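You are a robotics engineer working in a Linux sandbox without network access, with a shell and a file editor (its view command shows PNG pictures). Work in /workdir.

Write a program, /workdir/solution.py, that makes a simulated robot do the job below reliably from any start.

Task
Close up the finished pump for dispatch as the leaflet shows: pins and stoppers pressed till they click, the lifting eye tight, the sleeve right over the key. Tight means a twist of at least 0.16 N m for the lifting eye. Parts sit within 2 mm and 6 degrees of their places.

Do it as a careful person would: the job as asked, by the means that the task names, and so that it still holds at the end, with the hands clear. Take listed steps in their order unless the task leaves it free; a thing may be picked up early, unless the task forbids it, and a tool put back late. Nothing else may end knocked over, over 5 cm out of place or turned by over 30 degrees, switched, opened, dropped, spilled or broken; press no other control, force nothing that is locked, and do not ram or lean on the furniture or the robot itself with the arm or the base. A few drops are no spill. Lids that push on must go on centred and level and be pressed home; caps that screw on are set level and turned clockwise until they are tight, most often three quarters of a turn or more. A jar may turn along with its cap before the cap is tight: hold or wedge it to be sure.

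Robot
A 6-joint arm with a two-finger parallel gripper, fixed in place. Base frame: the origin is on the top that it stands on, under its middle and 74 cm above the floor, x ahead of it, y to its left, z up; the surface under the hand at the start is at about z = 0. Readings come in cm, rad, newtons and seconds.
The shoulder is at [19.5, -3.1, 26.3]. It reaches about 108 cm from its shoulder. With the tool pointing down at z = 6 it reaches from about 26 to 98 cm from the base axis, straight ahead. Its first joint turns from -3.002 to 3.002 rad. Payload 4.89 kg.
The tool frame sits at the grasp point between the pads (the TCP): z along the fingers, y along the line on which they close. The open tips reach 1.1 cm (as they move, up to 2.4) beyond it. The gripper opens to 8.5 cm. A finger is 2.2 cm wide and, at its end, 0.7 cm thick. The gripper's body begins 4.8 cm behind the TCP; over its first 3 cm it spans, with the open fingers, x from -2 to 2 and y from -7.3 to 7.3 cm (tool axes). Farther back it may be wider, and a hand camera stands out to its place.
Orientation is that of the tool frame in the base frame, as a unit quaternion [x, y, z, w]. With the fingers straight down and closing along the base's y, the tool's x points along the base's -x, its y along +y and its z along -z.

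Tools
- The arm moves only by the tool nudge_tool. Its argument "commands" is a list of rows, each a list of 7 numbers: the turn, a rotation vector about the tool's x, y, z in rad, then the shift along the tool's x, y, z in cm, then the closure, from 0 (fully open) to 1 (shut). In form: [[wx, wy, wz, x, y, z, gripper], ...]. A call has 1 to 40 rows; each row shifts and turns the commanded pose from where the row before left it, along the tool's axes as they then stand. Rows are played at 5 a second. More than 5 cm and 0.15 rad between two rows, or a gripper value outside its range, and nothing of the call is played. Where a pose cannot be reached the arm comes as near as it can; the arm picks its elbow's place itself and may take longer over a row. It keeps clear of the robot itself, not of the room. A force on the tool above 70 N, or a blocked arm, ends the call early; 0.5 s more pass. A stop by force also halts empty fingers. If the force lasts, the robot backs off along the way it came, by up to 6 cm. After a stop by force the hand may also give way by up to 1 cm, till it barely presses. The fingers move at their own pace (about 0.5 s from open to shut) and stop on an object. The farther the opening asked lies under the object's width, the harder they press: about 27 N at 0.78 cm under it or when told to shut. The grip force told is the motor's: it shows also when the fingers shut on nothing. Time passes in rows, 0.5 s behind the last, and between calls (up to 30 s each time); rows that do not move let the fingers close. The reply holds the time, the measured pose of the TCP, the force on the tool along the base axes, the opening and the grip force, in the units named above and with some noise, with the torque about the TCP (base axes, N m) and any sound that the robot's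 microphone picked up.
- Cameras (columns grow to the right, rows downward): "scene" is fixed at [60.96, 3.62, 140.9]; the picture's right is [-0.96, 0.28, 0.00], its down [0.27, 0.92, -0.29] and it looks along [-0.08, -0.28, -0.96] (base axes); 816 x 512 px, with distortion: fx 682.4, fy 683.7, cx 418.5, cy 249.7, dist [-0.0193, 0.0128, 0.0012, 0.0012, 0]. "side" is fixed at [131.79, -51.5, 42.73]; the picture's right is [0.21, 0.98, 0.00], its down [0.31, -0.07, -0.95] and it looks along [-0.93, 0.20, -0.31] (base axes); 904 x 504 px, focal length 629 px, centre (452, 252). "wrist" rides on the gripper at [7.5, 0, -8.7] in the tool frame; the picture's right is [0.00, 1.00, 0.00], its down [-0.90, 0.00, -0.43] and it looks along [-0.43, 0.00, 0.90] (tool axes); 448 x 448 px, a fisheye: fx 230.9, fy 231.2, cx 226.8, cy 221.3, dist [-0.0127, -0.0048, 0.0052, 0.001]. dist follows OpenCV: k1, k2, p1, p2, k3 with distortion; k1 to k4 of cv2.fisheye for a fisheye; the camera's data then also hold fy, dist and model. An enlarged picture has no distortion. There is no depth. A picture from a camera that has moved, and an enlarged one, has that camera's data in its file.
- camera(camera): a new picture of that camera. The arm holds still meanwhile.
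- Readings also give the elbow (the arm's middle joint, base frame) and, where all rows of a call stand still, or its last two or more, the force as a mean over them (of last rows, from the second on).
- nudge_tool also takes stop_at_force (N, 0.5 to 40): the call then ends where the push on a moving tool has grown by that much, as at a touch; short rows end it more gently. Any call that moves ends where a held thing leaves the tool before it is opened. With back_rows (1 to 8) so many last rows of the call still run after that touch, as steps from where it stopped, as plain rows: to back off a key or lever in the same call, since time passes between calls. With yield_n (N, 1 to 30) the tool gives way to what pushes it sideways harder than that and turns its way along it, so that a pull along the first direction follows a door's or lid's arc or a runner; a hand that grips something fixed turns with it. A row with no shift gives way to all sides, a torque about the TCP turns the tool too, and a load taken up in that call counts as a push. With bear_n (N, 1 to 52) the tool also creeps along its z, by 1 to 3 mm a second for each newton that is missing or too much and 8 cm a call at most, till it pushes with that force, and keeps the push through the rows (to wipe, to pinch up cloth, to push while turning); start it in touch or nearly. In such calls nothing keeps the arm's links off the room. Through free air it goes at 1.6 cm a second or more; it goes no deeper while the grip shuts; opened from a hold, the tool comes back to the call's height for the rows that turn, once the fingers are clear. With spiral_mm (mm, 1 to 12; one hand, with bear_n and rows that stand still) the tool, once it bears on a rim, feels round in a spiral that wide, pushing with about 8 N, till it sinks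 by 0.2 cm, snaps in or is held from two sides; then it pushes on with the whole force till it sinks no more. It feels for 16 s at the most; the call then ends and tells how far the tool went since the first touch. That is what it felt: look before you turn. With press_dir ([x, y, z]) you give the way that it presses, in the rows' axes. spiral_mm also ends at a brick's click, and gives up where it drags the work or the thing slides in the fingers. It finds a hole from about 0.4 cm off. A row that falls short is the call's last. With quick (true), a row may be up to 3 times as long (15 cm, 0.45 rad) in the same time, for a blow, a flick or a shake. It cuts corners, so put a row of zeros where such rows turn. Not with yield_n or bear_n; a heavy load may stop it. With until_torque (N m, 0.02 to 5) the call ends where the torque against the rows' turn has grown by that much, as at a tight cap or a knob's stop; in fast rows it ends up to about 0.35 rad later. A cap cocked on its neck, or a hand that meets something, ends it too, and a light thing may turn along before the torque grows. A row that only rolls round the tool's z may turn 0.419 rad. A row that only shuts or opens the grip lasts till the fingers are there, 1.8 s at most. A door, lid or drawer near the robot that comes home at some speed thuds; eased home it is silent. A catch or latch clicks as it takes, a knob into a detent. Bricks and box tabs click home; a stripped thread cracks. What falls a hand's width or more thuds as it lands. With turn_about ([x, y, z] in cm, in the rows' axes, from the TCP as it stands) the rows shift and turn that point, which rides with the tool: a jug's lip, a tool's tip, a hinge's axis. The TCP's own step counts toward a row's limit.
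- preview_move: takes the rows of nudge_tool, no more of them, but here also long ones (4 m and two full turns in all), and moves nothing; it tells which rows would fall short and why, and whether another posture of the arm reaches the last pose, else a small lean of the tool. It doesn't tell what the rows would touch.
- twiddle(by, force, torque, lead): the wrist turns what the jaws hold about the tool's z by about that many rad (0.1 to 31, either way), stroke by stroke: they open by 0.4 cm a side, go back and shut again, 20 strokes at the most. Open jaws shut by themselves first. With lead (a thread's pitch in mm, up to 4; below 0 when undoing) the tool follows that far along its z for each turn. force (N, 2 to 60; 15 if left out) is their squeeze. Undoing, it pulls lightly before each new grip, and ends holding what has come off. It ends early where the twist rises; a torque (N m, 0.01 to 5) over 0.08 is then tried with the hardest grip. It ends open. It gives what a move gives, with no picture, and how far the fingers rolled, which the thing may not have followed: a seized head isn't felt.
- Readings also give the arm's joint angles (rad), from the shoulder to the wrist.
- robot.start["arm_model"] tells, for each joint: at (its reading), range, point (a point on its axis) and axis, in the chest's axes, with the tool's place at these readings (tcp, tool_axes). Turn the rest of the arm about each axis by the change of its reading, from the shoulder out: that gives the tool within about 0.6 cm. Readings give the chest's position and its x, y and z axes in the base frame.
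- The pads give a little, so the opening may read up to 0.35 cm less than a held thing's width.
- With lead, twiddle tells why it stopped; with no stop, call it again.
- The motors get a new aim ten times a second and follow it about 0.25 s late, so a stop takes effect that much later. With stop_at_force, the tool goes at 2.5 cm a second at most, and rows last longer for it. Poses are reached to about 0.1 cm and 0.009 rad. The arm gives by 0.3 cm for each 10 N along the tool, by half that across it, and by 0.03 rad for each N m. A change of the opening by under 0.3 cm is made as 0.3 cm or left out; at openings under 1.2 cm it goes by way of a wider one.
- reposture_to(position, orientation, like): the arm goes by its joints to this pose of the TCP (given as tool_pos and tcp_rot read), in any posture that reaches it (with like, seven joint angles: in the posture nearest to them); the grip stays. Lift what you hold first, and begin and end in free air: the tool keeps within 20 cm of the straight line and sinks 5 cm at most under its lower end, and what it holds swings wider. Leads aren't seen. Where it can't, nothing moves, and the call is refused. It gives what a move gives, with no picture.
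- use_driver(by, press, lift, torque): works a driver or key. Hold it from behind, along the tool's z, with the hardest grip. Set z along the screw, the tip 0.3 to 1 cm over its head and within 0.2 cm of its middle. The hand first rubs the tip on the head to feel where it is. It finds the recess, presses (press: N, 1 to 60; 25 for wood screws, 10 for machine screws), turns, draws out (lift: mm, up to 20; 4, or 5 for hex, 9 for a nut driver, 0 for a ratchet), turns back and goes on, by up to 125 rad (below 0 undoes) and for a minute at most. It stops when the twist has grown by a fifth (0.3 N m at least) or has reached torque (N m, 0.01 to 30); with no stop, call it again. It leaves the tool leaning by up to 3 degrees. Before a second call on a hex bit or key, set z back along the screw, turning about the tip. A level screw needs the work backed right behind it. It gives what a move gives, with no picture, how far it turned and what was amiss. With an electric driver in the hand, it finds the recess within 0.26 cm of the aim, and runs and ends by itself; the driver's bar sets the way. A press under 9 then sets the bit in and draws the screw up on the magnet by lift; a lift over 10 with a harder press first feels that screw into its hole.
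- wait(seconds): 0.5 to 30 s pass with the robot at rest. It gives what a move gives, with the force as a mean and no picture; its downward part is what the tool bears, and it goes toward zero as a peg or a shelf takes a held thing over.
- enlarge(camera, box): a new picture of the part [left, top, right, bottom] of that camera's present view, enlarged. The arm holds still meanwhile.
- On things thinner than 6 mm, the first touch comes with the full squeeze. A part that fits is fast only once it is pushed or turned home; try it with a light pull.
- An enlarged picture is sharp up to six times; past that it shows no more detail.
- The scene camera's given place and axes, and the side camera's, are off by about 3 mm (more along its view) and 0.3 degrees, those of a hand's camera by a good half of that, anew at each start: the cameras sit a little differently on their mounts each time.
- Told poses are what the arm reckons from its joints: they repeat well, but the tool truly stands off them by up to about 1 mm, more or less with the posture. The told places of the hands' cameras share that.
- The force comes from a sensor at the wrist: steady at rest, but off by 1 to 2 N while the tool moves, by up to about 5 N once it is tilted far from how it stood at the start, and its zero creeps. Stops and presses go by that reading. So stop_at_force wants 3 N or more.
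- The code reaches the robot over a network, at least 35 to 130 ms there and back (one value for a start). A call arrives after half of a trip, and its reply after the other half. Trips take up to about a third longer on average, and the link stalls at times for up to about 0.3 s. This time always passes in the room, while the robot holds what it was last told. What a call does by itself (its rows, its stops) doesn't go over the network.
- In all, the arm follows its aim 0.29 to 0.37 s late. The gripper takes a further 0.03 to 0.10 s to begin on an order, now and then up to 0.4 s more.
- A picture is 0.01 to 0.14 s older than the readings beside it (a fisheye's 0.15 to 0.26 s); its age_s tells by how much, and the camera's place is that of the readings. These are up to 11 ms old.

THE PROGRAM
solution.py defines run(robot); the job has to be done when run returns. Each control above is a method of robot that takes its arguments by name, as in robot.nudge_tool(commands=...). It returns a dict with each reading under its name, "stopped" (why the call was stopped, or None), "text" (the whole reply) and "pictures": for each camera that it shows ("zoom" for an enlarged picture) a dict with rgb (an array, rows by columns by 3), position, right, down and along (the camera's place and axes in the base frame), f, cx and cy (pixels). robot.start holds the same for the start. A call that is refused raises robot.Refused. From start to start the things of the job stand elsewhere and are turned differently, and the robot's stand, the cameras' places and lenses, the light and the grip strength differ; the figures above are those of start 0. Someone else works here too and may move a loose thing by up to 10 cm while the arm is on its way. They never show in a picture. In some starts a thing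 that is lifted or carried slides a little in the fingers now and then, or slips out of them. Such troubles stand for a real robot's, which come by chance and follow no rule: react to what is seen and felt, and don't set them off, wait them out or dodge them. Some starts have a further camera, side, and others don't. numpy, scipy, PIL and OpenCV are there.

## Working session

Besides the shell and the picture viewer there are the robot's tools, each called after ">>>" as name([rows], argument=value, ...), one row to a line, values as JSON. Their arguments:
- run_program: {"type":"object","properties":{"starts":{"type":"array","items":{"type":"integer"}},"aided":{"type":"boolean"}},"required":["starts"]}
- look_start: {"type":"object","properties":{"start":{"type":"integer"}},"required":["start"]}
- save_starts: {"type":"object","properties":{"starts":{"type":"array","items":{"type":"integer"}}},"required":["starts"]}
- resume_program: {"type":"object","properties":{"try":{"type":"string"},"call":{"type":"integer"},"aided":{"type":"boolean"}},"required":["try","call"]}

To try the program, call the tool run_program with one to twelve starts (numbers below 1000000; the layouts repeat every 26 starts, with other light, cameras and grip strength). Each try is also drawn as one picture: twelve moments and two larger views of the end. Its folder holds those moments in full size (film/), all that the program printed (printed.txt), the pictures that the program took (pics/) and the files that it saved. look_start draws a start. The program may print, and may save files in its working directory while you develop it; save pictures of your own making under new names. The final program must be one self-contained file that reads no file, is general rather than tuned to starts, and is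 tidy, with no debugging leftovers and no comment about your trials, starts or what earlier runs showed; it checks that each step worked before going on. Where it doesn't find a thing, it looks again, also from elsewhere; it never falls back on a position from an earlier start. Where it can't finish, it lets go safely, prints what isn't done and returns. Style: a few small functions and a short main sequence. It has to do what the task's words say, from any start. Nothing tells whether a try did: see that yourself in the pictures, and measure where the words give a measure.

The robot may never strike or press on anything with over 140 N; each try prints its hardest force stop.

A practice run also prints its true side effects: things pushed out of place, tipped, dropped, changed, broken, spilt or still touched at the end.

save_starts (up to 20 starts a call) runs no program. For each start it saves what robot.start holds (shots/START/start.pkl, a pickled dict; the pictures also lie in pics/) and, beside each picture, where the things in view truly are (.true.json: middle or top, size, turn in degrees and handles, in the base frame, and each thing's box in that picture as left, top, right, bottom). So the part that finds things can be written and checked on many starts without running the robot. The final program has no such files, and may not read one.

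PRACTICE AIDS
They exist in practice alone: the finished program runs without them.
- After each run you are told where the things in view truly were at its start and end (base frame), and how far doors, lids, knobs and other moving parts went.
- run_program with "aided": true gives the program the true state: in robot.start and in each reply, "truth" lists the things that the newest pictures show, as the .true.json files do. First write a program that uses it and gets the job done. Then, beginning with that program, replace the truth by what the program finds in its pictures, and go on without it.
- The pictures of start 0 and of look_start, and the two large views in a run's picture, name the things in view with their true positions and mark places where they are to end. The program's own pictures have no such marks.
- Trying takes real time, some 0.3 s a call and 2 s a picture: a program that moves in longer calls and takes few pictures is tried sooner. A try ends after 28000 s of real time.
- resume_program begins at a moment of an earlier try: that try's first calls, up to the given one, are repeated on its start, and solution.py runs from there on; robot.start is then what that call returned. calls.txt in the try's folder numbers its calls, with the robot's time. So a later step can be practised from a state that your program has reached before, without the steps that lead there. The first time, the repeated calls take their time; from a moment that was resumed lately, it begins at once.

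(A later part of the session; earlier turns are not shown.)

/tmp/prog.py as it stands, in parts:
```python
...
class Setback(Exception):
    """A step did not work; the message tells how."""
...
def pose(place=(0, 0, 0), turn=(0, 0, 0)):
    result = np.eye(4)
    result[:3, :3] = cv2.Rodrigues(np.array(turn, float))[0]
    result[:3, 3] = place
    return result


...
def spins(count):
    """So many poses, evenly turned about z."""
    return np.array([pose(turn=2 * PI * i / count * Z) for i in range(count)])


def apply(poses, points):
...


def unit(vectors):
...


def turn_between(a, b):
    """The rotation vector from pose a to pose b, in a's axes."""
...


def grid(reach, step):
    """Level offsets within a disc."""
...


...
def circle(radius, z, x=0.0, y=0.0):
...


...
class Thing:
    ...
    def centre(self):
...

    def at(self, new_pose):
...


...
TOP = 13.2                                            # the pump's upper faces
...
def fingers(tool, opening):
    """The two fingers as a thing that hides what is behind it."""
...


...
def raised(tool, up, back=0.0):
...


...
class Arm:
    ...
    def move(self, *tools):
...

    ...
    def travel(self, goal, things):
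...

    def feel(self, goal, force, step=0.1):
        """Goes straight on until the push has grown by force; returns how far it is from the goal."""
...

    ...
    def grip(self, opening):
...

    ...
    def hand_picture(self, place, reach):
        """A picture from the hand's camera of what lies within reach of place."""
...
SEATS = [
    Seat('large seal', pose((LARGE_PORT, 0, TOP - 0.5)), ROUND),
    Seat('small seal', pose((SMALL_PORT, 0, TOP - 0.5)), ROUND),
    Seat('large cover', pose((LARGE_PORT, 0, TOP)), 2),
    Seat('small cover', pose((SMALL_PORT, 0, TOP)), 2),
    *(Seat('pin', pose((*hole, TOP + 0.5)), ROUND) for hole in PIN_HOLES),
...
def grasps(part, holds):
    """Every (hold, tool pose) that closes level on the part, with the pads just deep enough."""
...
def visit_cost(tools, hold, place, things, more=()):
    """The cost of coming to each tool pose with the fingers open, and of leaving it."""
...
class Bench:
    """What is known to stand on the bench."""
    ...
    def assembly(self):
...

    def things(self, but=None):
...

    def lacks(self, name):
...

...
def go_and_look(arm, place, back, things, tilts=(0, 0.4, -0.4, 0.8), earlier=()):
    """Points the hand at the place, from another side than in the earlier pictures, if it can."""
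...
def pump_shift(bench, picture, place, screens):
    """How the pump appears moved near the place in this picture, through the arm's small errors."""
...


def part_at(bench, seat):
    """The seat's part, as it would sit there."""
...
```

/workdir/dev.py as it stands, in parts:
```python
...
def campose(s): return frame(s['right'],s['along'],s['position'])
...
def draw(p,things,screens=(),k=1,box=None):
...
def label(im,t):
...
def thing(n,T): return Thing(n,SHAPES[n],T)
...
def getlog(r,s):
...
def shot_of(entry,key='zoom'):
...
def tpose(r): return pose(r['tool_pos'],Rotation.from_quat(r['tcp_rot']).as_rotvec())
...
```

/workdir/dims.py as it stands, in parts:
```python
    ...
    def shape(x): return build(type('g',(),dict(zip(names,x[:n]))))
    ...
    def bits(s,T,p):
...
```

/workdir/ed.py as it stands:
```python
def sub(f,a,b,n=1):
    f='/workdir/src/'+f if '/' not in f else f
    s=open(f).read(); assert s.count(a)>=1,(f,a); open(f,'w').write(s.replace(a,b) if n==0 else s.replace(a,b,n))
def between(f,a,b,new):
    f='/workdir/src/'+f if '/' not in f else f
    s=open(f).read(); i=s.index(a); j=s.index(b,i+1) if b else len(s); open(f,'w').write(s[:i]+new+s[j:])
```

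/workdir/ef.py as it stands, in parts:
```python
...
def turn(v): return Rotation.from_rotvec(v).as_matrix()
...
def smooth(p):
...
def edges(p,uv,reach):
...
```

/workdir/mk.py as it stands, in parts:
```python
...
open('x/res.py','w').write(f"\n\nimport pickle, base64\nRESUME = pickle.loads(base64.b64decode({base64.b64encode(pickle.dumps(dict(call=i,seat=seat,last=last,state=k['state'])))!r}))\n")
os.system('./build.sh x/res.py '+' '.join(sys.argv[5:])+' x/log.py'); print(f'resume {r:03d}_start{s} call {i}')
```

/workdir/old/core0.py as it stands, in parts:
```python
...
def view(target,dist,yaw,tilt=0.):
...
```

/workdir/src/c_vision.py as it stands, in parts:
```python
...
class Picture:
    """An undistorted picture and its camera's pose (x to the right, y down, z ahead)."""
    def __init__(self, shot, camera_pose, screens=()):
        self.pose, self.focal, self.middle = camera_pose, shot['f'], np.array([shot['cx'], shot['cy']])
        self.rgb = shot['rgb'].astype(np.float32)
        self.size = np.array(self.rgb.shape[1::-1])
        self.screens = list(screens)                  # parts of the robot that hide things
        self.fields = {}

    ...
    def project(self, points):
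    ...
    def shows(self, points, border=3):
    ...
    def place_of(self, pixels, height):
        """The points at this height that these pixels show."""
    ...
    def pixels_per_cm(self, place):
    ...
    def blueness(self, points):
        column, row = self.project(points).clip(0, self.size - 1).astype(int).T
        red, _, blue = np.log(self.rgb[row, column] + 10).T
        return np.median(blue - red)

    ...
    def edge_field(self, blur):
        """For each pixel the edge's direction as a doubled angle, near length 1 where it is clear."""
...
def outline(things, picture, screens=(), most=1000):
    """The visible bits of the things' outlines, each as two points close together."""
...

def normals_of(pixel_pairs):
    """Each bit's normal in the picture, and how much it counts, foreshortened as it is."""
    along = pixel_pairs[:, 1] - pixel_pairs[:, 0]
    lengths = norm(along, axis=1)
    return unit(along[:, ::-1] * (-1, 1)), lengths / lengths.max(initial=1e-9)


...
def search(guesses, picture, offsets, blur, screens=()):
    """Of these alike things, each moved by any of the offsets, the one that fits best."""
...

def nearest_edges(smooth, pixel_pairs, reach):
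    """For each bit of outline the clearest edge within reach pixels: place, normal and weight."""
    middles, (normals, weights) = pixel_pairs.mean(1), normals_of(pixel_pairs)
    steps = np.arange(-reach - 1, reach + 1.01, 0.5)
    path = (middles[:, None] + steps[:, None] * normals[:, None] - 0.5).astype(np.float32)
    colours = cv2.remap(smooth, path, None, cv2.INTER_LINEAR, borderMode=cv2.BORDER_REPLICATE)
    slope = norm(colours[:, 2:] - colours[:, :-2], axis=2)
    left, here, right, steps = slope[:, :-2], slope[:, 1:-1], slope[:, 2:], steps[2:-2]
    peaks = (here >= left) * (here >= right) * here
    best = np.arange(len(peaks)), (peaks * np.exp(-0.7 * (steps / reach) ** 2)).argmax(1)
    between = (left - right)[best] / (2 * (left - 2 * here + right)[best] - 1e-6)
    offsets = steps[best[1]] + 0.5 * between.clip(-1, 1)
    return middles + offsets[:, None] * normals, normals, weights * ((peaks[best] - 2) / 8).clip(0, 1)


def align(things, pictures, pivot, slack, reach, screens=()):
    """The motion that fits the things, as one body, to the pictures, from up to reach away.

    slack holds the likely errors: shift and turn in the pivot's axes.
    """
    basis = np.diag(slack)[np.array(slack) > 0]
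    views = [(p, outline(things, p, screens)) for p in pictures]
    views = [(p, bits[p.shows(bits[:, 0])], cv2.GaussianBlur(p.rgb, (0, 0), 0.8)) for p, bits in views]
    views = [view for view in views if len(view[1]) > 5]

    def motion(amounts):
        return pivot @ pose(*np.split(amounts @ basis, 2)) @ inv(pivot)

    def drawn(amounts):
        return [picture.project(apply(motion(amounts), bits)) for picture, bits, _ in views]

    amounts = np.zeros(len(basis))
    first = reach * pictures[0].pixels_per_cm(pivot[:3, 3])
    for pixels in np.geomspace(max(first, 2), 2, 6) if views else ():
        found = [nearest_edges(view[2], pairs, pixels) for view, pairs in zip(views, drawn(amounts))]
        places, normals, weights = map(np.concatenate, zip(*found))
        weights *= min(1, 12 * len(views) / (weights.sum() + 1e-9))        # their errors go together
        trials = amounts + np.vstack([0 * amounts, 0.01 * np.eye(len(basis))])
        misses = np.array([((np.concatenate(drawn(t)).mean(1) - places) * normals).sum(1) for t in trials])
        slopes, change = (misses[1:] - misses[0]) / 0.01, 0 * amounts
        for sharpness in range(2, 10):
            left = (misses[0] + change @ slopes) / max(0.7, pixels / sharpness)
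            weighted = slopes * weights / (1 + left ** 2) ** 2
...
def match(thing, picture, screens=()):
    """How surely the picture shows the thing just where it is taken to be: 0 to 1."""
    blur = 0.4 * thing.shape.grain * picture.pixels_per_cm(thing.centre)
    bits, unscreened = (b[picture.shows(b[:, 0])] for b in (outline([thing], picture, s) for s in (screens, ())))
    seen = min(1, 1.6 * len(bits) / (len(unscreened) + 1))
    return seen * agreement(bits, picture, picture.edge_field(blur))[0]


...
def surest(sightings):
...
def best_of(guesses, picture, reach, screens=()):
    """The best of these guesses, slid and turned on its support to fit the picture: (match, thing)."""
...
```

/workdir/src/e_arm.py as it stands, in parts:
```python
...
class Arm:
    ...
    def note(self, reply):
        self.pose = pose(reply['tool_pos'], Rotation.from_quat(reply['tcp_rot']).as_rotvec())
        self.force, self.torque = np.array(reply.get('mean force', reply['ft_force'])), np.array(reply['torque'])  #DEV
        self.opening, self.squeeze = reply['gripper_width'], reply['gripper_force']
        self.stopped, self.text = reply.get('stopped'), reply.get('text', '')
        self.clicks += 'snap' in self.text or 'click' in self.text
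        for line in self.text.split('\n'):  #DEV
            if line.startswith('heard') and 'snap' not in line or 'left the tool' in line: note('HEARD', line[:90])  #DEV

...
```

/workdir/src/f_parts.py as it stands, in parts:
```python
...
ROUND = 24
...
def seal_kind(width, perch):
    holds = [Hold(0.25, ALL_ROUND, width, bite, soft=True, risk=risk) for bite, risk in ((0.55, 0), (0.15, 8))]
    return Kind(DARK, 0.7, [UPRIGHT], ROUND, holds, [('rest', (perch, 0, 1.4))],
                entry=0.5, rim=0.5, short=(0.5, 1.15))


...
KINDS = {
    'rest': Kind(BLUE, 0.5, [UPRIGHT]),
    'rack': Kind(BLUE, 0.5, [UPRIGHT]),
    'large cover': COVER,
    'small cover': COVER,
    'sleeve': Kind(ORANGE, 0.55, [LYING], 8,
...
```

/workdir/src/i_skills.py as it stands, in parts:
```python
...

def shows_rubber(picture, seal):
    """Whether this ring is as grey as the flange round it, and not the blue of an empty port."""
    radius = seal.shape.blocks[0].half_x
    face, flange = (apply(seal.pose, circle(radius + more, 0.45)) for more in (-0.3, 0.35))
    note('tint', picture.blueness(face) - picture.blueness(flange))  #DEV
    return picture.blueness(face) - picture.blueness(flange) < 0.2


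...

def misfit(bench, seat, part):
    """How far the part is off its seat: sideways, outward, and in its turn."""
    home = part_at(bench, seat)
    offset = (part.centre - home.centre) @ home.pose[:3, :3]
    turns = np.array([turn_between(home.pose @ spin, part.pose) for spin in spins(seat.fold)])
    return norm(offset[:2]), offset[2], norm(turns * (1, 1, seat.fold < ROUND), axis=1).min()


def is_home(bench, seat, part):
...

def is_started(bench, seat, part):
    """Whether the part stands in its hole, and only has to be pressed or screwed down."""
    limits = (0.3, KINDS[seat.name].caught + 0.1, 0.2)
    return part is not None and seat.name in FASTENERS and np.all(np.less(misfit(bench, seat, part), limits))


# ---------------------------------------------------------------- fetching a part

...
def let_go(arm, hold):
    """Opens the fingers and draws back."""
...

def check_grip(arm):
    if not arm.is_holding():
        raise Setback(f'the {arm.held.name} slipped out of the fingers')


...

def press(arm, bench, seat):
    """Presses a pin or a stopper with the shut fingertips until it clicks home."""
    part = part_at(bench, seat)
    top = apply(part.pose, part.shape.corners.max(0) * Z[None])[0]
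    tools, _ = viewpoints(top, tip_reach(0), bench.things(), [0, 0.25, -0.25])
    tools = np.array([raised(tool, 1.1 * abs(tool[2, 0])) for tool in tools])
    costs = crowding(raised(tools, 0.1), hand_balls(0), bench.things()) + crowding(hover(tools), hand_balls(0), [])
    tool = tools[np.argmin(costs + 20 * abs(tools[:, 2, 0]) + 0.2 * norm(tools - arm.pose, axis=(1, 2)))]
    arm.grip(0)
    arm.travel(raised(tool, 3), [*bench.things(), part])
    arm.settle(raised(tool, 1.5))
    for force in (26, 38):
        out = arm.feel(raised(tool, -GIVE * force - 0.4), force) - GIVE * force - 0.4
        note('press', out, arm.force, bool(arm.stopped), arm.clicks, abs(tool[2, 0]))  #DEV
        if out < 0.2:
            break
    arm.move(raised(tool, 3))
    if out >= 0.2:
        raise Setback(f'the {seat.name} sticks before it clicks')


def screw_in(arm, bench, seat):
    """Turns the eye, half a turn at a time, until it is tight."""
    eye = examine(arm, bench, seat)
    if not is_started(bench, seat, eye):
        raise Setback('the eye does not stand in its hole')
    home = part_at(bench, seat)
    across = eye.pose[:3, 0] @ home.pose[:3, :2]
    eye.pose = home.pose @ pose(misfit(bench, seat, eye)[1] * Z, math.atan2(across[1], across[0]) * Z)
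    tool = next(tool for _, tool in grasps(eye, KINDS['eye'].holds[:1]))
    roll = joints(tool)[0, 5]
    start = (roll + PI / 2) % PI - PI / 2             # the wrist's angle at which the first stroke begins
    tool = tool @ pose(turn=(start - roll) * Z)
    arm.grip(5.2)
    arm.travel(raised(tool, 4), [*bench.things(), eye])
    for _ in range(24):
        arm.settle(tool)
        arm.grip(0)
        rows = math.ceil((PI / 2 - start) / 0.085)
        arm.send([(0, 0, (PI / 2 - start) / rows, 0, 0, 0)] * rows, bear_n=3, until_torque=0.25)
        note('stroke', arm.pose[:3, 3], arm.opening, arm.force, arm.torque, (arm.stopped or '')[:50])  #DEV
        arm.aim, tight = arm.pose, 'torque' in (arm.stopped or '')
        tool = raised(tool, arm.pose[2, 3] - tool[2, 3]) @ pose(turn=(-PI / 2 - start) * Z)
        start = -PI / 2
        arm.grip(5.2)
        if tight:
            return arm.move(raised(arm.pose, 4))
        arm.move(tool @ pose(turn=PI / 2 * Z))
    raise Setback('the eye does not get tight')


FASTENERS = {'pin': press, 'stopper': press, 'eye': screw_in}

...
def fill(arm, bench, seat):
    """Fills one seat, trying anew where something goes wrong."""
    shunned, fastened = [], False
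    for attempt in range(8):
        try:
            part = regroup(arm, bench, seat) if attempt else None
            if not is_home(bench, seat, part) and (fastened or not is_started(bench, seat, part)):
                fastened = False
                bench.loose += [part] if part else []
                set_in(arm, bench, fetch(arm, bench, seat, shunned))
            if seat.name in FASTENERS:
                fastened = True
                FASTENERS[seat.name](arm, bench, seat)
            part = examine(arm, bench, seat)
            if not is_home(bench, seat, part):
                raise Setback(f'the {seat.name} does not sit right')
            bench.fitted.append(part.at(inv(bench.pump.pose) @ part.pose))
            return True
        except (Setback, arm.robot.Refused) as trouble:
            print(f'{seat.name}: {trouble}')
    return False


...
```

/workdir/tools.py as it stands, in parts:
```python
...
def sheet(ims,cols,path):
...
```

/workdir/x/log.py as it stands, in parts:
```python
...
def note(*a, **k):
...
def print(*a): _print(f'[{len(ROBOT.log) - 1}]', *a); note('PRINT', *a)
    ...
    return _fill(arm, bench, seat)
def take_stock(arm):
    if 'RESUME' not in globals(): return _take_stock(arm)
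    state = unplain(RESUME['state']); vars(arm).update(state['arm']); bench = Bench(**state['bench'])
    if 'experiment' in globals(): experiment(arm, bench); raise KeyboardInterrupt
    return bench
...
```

View /workdir/v/a.png

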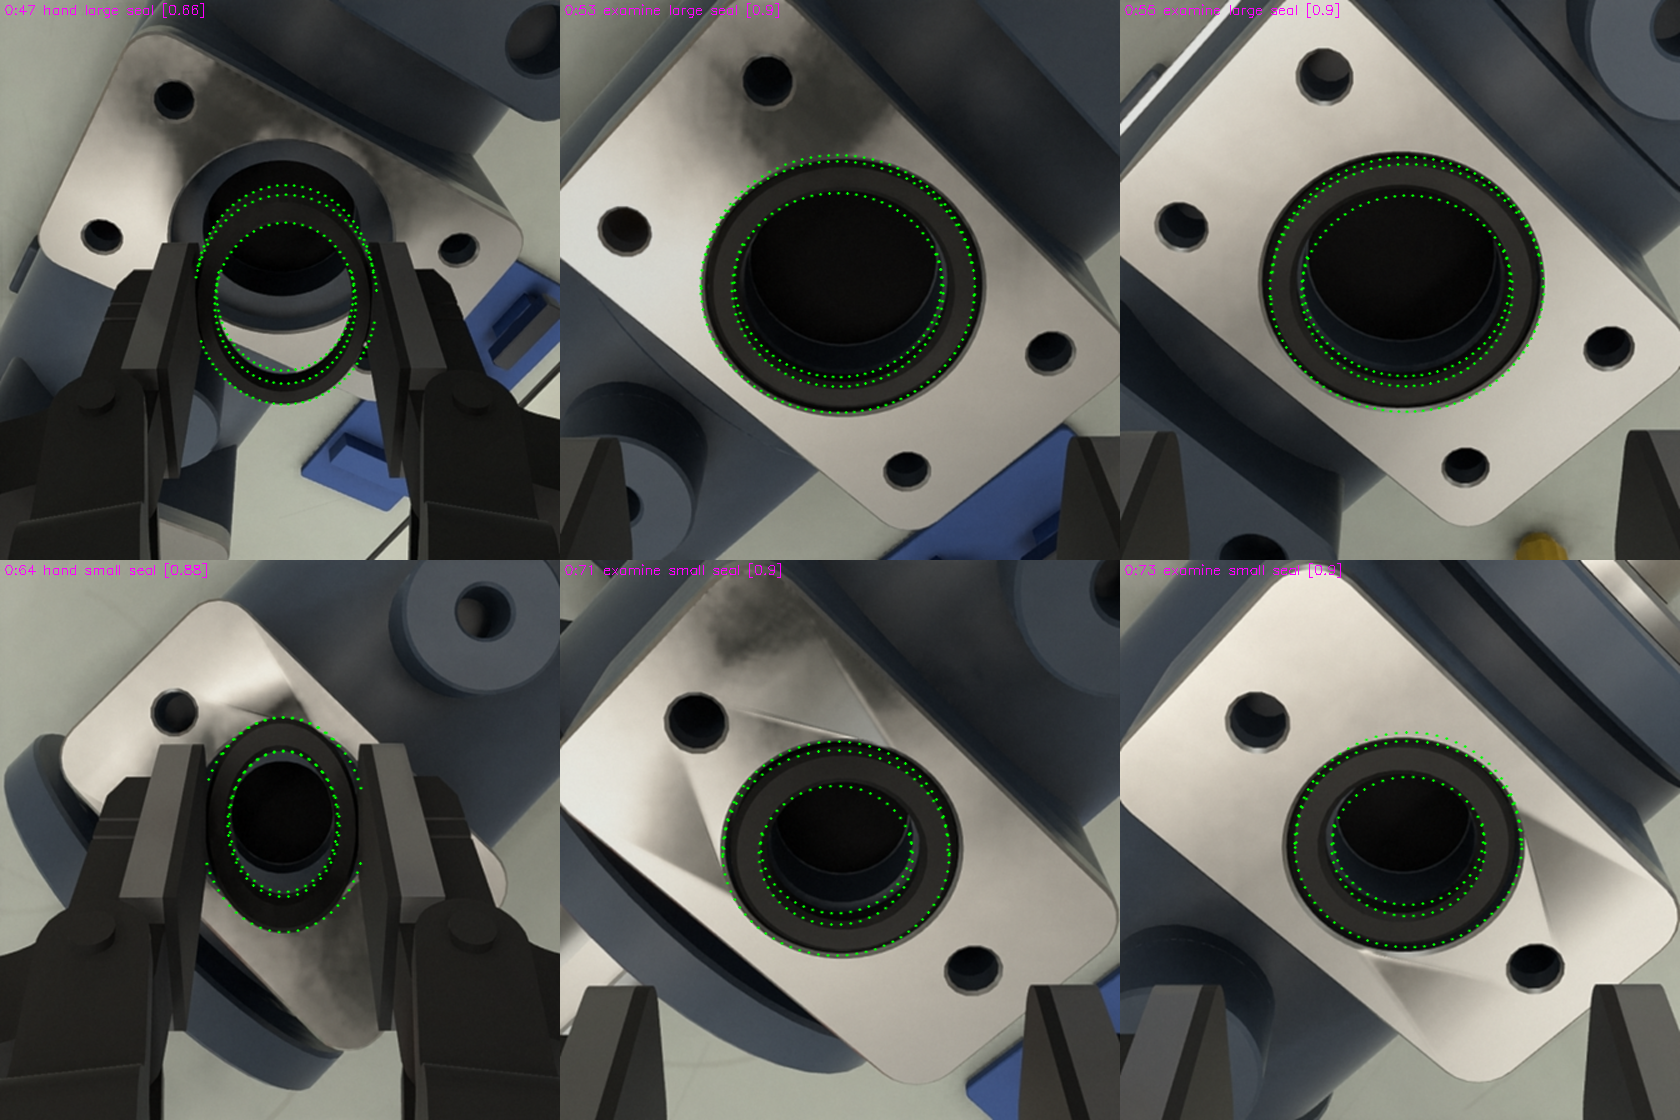

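```bash
cd /workdir && python - <<'E'
from ed import *
between('c_vision.py',"def agreement(","def search(",'''def follows(bits, picture, edges, offsets=np.zeros((1, 3))):
    """For each offset, how well each bit of the outline, moved by it, lies along an edge: up to 1."""
    normals, _ = normals_of(picture.project(bits))
    pixels = picture.project(bits[:, 0] + offsets[:, None]).clip(0, picture.size - 1).astype(int)
    return (edges[pixels[..., 1], pixels[..., 0]] * (normals @ (1, -1j)) ** 2).real


def agreement(bits, picture, edges, offsets=np.zeros((1, 3))):
    """For each offset, how well the whole outline follows the edges in its weakest direction."""
    normals, weights = normals_of(picture.project(bits))
    shares = weights[:, None] * (0.05 + (normals @ spins(12)[:6, :2, 0].T) ** 2)
    return (follows(bits, picture, edges, offsets) @ shares / (shares.sum(0) + 1)).min(1)


''')
E
cat > /tmp/d.py <<'E'
import sys; sys.path.insert(0,'/workdir')
from dev import *
CAL={7:(pose((55.021,-4.56,0.008),math.radians(0.173)*Z),pose((0.307,0.307,-0.071),np.array([2.24,-0.523,4.8])/1000)),0:(pose((42.05,-42.726,-0.005),math.radians(134.982)*Z),pose((-0.007,-0.096,0.193),np.array([-1.268,-2.435,5.088])/1000))}
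ims=[]
def spill(picture, seal):
    radius = seal.shape.blocks[0].half_x + 0.1
    points = apply(seal.pose, circle(radius, 0.5)); bits=np.stack([points[:-1],points[1:]],1); bits=bits[norm(bits[:,0]-bits[:,1],axis=1)>1e-6]
    mid=bits.mean(1); d=unit(bits[:,1]-bits[:,0])*.01; bits=np.stack([mid-d,mid+d],1)
    found,normals,w=nearest_edges(cv2.GaussianBlur(picture.rgb,(0,0),0.8),picture.project(bits),0.5*picture.pixels_per_cm(seal.centre))
    off=norm(picture.place_of(found,TOP)[:,:2]-seal.centre[:2],axis=1)-radius
    f=follows(bits,picture,picture.edge_field(0.03*picture.pixels_per_cm(seal.centre)))[0]
    sm=lambda v:np.convolve(np.r_[v,v[:7]],np.ones(8)/8,'valid')
    return sm(f).min(),np.sort(off)[[4,24,-5]]
for r,s,calls,k in [(23,7,(61,63),0),(23,7,(106,108),0),(23,7,(124,126),1),(23,0,(53,55),0),(23,0,(71,73),1),(17,7,(56,),0),(17,7,(72,),1)]:
    L,N=getlog(r,s); P,M=CAL[s]; bench=Bench(thing('pump',P)); home=part_at(bench,SEATS[k])
    for c in calls:
        sh=shot_of(L[c]); p=Picture(sh,campose(sh)@M,[fingers(tpose(L[c-1][2]),L[c-1][2]['gripper_width'])]); p.pose=inv(pump_shift(bench,p,home.centre,[home]))@p.pose
        rr=home.shape.blocks[0].half_x; a,b=(apply(home.pose,circle(rr+m,.45)) for m in(-.3,.35))
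        print(r,s,c,spill(p,home),round(p.blueness(a)-p.blueness(b),2)); ims.append(label(draw(p,[bench.pump],k=.75),c))
sheet(ims,4,'/workdir/v/a.png')
E
OPENBLAS_NUM_THREADS=1 python /tmp/d.py
```

```text
23 7 61 (np.float64(0.9799362050151442), array([-0.086, -0.002,  0.008])) 0.19
23 7 63 (np.float64(0.9642481526946325), array([-0.085, -0.003,  0.01 ])) 0.23
23 7 106 (np.float64(0.4452977996000007), array([-0.014,  0.003,  0.371])) 0.01
23 7 108 (np.float64(0.7506667120307541), array([-0.128,  0.019,  0.194])) 0.03
23 7 124 (np.float64(0.5046983458634438), array([-0.084,  0.014,  0.284])) 0.22
23 7 126 (np.float64(0.767738477828998), array([-0.026,  0.047,  0.244])) 0.03
23 0 53 (np.float64(0.9901005429737006), array([-0.076,  0.011,  0.019])) 0.01
23 0 55 (np.float64(0.9876569990354208), array([-0.077,  0.008,  0.029])) 0.01
23 0 71 (np.float64(0.9882167768238296), array([-0.015,  0.014,  0.024])) 0.01
23 0 73 (np.float64(0.9841020235726119), array([-0.071,  0.004,  0.034])) 0.01
17 7 56 (np.float64(0.9013781373595862), array([-0.076, -0.065, -0.002])) 0.23
17 7 72 (np.float64(0.988448438871113), array([-0.056,  0.004,  0.021])) -0.0
```

View /workdir/v/a.png

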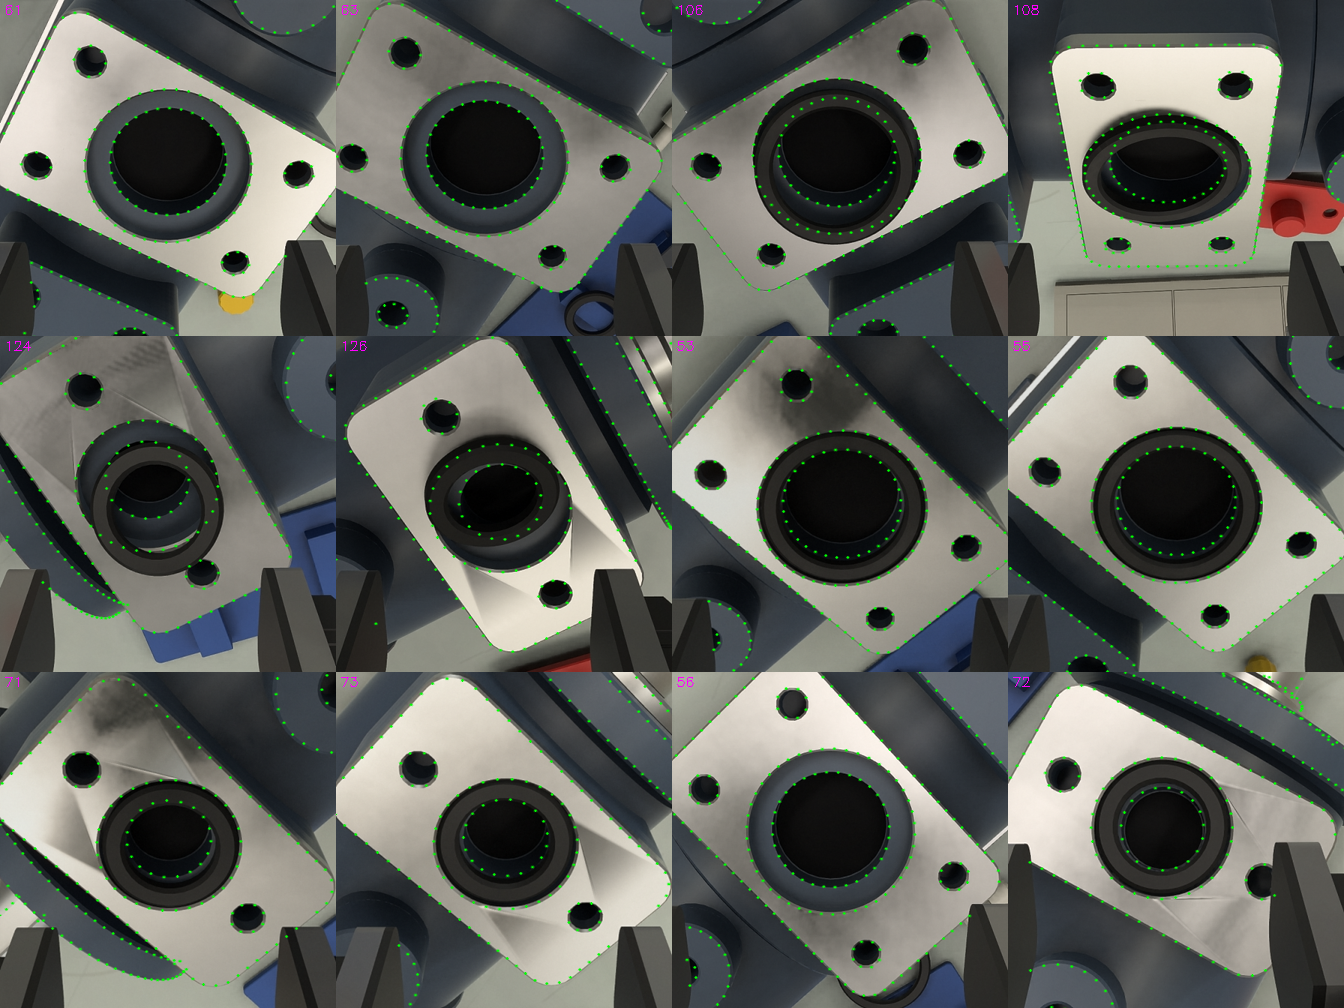

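```bash
cd /workdir && python - <<'E'
from ed import *
between('c_vision.py',"def follows(","def search(",'''def agreement(bits, picture, edges, offsets=np.zeros((1, 3))):
    """How well the outline, moved by each offset, follows the edges, taking its weakest direction."""
    normals, weights = normals_of(picture.project(bits))
    pixels = picture.project(bits[:, 0] + offsets[:, None]).clip(0, picture.size - 1).astype(int)
    follows = (edges[pixels[..., 1], pixels[..., 0]] * (normals @ (1, -1j)) ** 2).real
    shares = weights[:, None] * (0.05 + (normals @ spins(12)[:6, :2, 0].T) ** 2)
    return (follows @ shares / (shares.sum(0) + 1)).min(1)


''')
sub('c_vision.py',"def nearest_edges(smooth, pixel_pairs, reach):","def nearest_edges(picture, pixel_pairs, reach):")
sub('c_vision.py',"cv2.remap(smooth, path","cv2.remap(picture.smooth, path")
sub('c_vision.py',"        self.size = np.array(self.rgb.shape[1::-1])\n","        self.smooth, self.size = cv2.GaussianBlur(self.rgb, (0, 0), 0.8), np.array(self.rgb.shape[1::-1])\n")
sub('c_vision.py',"""    views = [(p, bits[p.shows(bits[:, 0])], cv2.GaussianBlur(p.rgb, (0, 0), 0.8)) for p, bits in views]
    views = [view for view in views if len(view[1]) > 5]
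""","    views = [(p, bits) for p, bits in views if len(bits) > 5]\n")
sub('c_vision.py',"    views = [(p, outline(things, p, screens)) for p in pictures]\n","    views = [(p, shown(outline(things, p, screens), p)) for p in pictures]\n")
sub('c_vision.py',"for picture, bits, _ in views]","for picture, bits in views]")
sub('c_vision.py',"nearest_edges(view[2], pairs, pixels) for view, pairs in","nearest_edges(p, pairs, pixels) for (p, _), pairs in")
sub('c_vision.py',"def normals_of(","def shown(bits, picture):\n    return bits[picture.shows(bits[:, 0])]\n\n\ndef normals_of(")
sub('c_vision.py',"(b[picture.shows(b[:, 0])] for b in (outline([thing], picture, s) for s in (screens, ())))","(shown(outline([thing], picture, hiding), picture) for hiding in (screens, ()))")
sub('c_vision.py',"np.log(self.rgb[row, column] + 10).T","np.log(self.smooth[row, column] + 10).T")
between('i_skills.py',"def shows_rubber(","def misfit(",'''def seal_in_view(home, pictures):
    """The seal in its port or on the port's rim; None if the port's blue ledge lies bare."""
    radius, overhang = home.shape.blocks[0].half_x + 0.1, 0
    rim = apply(home.pose @ spins(48), np.array([(radius, -0.01, 0.5), (radius, 0.01, 0.5)]))
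    for picture in pictures:
        edges = nearest_edges(picture, picture.project(rim), 0.5 * picture.pixels_per_cm(home.centre))[0]
        beyond = norm((picture.place_of(edges, rim[0, 0, 2]) - home.centre)[:, :2], axis=1) - radius
        overhang = max(overhang, np.percentile(beyond, 90))
    face, flange = (apply(home.pose, circle(radius + more, 0.45)) for more in (-0.4, 0.25))
    tint = np.mean([picture.blueness(face) - picture.blueness(flange) for picture in pictures])
    for back, picture in ((2, pictures[0]), (0, pictures[1])): note('examine', home.name, overhang, tint, thing=home, camera=picture.pose, back=back, screens=picture.screens[0].pose, w=5)  #DEV
    if overhang > 0.11:
        return best_of([home.at(home.pose @ pose(0.35 * Z))], pictures[0], radius)[1]
    return home if tint < 0.11 else None


def part_in_view(home, pictures, others):
    """The part in its seat or just above it; None if there is none."""
    kind, grain, fits = KINDS[home.name], home.shape.grain, []
    for out in np.linspace(0, kind.entry, 1 + math.ceil(kind.entry / 0.6)):
        guesses = [home.at(home.pose @ pose(out * Z) @ way)
                   for way in spins(48)[:1 if kind.fold == ROUND else 48 // kind.fold]]
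        part = search(guesses, pictures[0], grid(0.7 if out else 0.2, grain), 0.6 * grain, others)
        part.pose = align([part], pictures, part.pose, [0.15, 0.15, 0.3, 0.05, 0.05, 0.1], 0.35, others) @ part.pose
        fits.append((np.mean([match(part, picture, others) for picture in pictures]), part))
    score, part = surest(fits)
    for back, picture in ((2, pictures[0]), (0, pictures[1])): note('examine', home.name, score, match(part, picture, others), np.array([f[0] for f in fits]), (inv(home.pose) @ part.pose)[:3, 3], turn_between(home.pose, part.pose), thing=part, camera=picture.pose, back=back, screens=picture.screens[0].pose, w=1)  #DEV
    return part if score > kind.sure else None


def examine(arm, bench, seat):
    """The part that lies in or on the seat, as seen from two sides; None if there is none."""
    home, pictures = part_at(bench, seat), []
    for _ in range(2):
        go_and_look(arm, home.centre, 6 + home.shape.radius, [*bench.things(), home], earlier=pictures)
        picture = arm.hand_picture(home.centre, home.shape.radius + 2.5)
        picture.pose = inv(pump_shift(bench, picture, home.centre, [home])) @ picture.pose
        pictures.append(picture)
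    return seal_in_view(home, pictures) if 'seal' in seat.name else part_in_view(home, pictures, bench.assembly())


''')
between('i_skills.py',"def is_started(","# ---",'''def is_started(bench, seat, part):
    """Whether the part has found its seat, and only has to be nudged, pressed or screwed home."""
    limits = (2 if 'seal' in seat.name else 0.3, KINDS[seat.name].caught + 0.1, 0.2)
    return part is not None and seat.name in FASTENERS and np.all(np.less(misfit(bench, seat, part), limits))


''')
sub('f_parts.py',"entry=0.5, rim=0.5,","entry=0.5, caught=0.5, rim=0.5,")
sub('i_skills.py',"def press(arm, bench, seat):",'''def centre_seal(arm, bench, seat):
    """Nudges a seal that has stayed on its port's rim to the middle, from two sides in turn."""
    if not is_started(bench, seat, seal := examine(arm, bench, seat)) or is_home(bench, seat, seal):
        return seal
    home, hold = part_at(bench, seat), KINDS[seat.name].holds[1]
    tools = np.array([tool for _, tool in grasps(home.at(home.pose @ pose(0.5 * Z)), [hold])])
    costs, way = visit_cost(tools, hold, home.centre, bench.things()), unit((seal.centre - home.centre) * (1, 1, 0))
    for _ in range(2):
        tool = tools[np.argmin(costs - 10 * abs(tools[:, :3, 1] @ way))]
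        arm.grip(hold.width + 2.6)
        arm.travel(raised(tool, 2), bench.things())
        arm.feel(tool, 4)
        arm.grip(hold.width - 0.15)
        let_go(arm, hold)
        way = tool[:3, 0]
    return examine(arm, bench, seat)


def press(arm, bench, seat):''')
sub('i_skills.py',"        raise Setback(f'the {seat.name} sticks before it clicks')\n","        raise Setback(f'the {seat.name} sticks before it clicks')\n    return examine(arm, bench, seat)\n")
sub('i_skills.py',"            return arm.move(raised(arm.pose, 4))\n","            arm.move(raised(arm.pose, 4))\n            return examine(arm, bench, seat)\n")
sub('i_skills.py',"FASTENERS = {'pin': press,","FASTENERS = {'large seal': centre_seal, 'small seal': centre_seal, 'pin': press,")
sub('i_skills.py',"""            if seat.name in FASTENERS:
                fastened = True
                FASTENERS[seat.name](arm, bench, seat)
            part = examine(arm, bench, seat)
""","""            fastened = True
            part = FASTENERS.get(seat.name, examine)(arm, bench, seat)
""")
sub('i_skills.py',"    check_grip(arm)\n    arm.move(raised(tool, 1.5))","    check_grip(arm)\n    arm.move(raised(tool, 1.5))")
sub('x/log.py',"def take_stock(arm):","""_survey, SURVEYS = survey, []
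def survey(arm, bench):
    n = len(ROBOT.log); _survey(arm, bench); SURVEYS.append(len(ROBOT.log) - n)
    note('SURVEY', SURVEYS[-1], 'lacks', [k for k in KINDS if bench.lacks(k)], round(time.process_time()))
    if sum(SURVEYS) > 330: print('too many surveys'); raise KeyboardInterrupt
def take_stock(arm):""")
E
cat > x/e6.py <<'E'


_try_in, _n = try_in, [0]
def try_in(arm, goal):
    if 'seal' in arm.held.name and _n[0] < 2:
        _n[0] += 1; goal = pose((0.5, 0.3, 0)) @ goal
    return _try_in(arm, goal)
E
./build.sh x/log.py
```

```text
1701 solution.py
```

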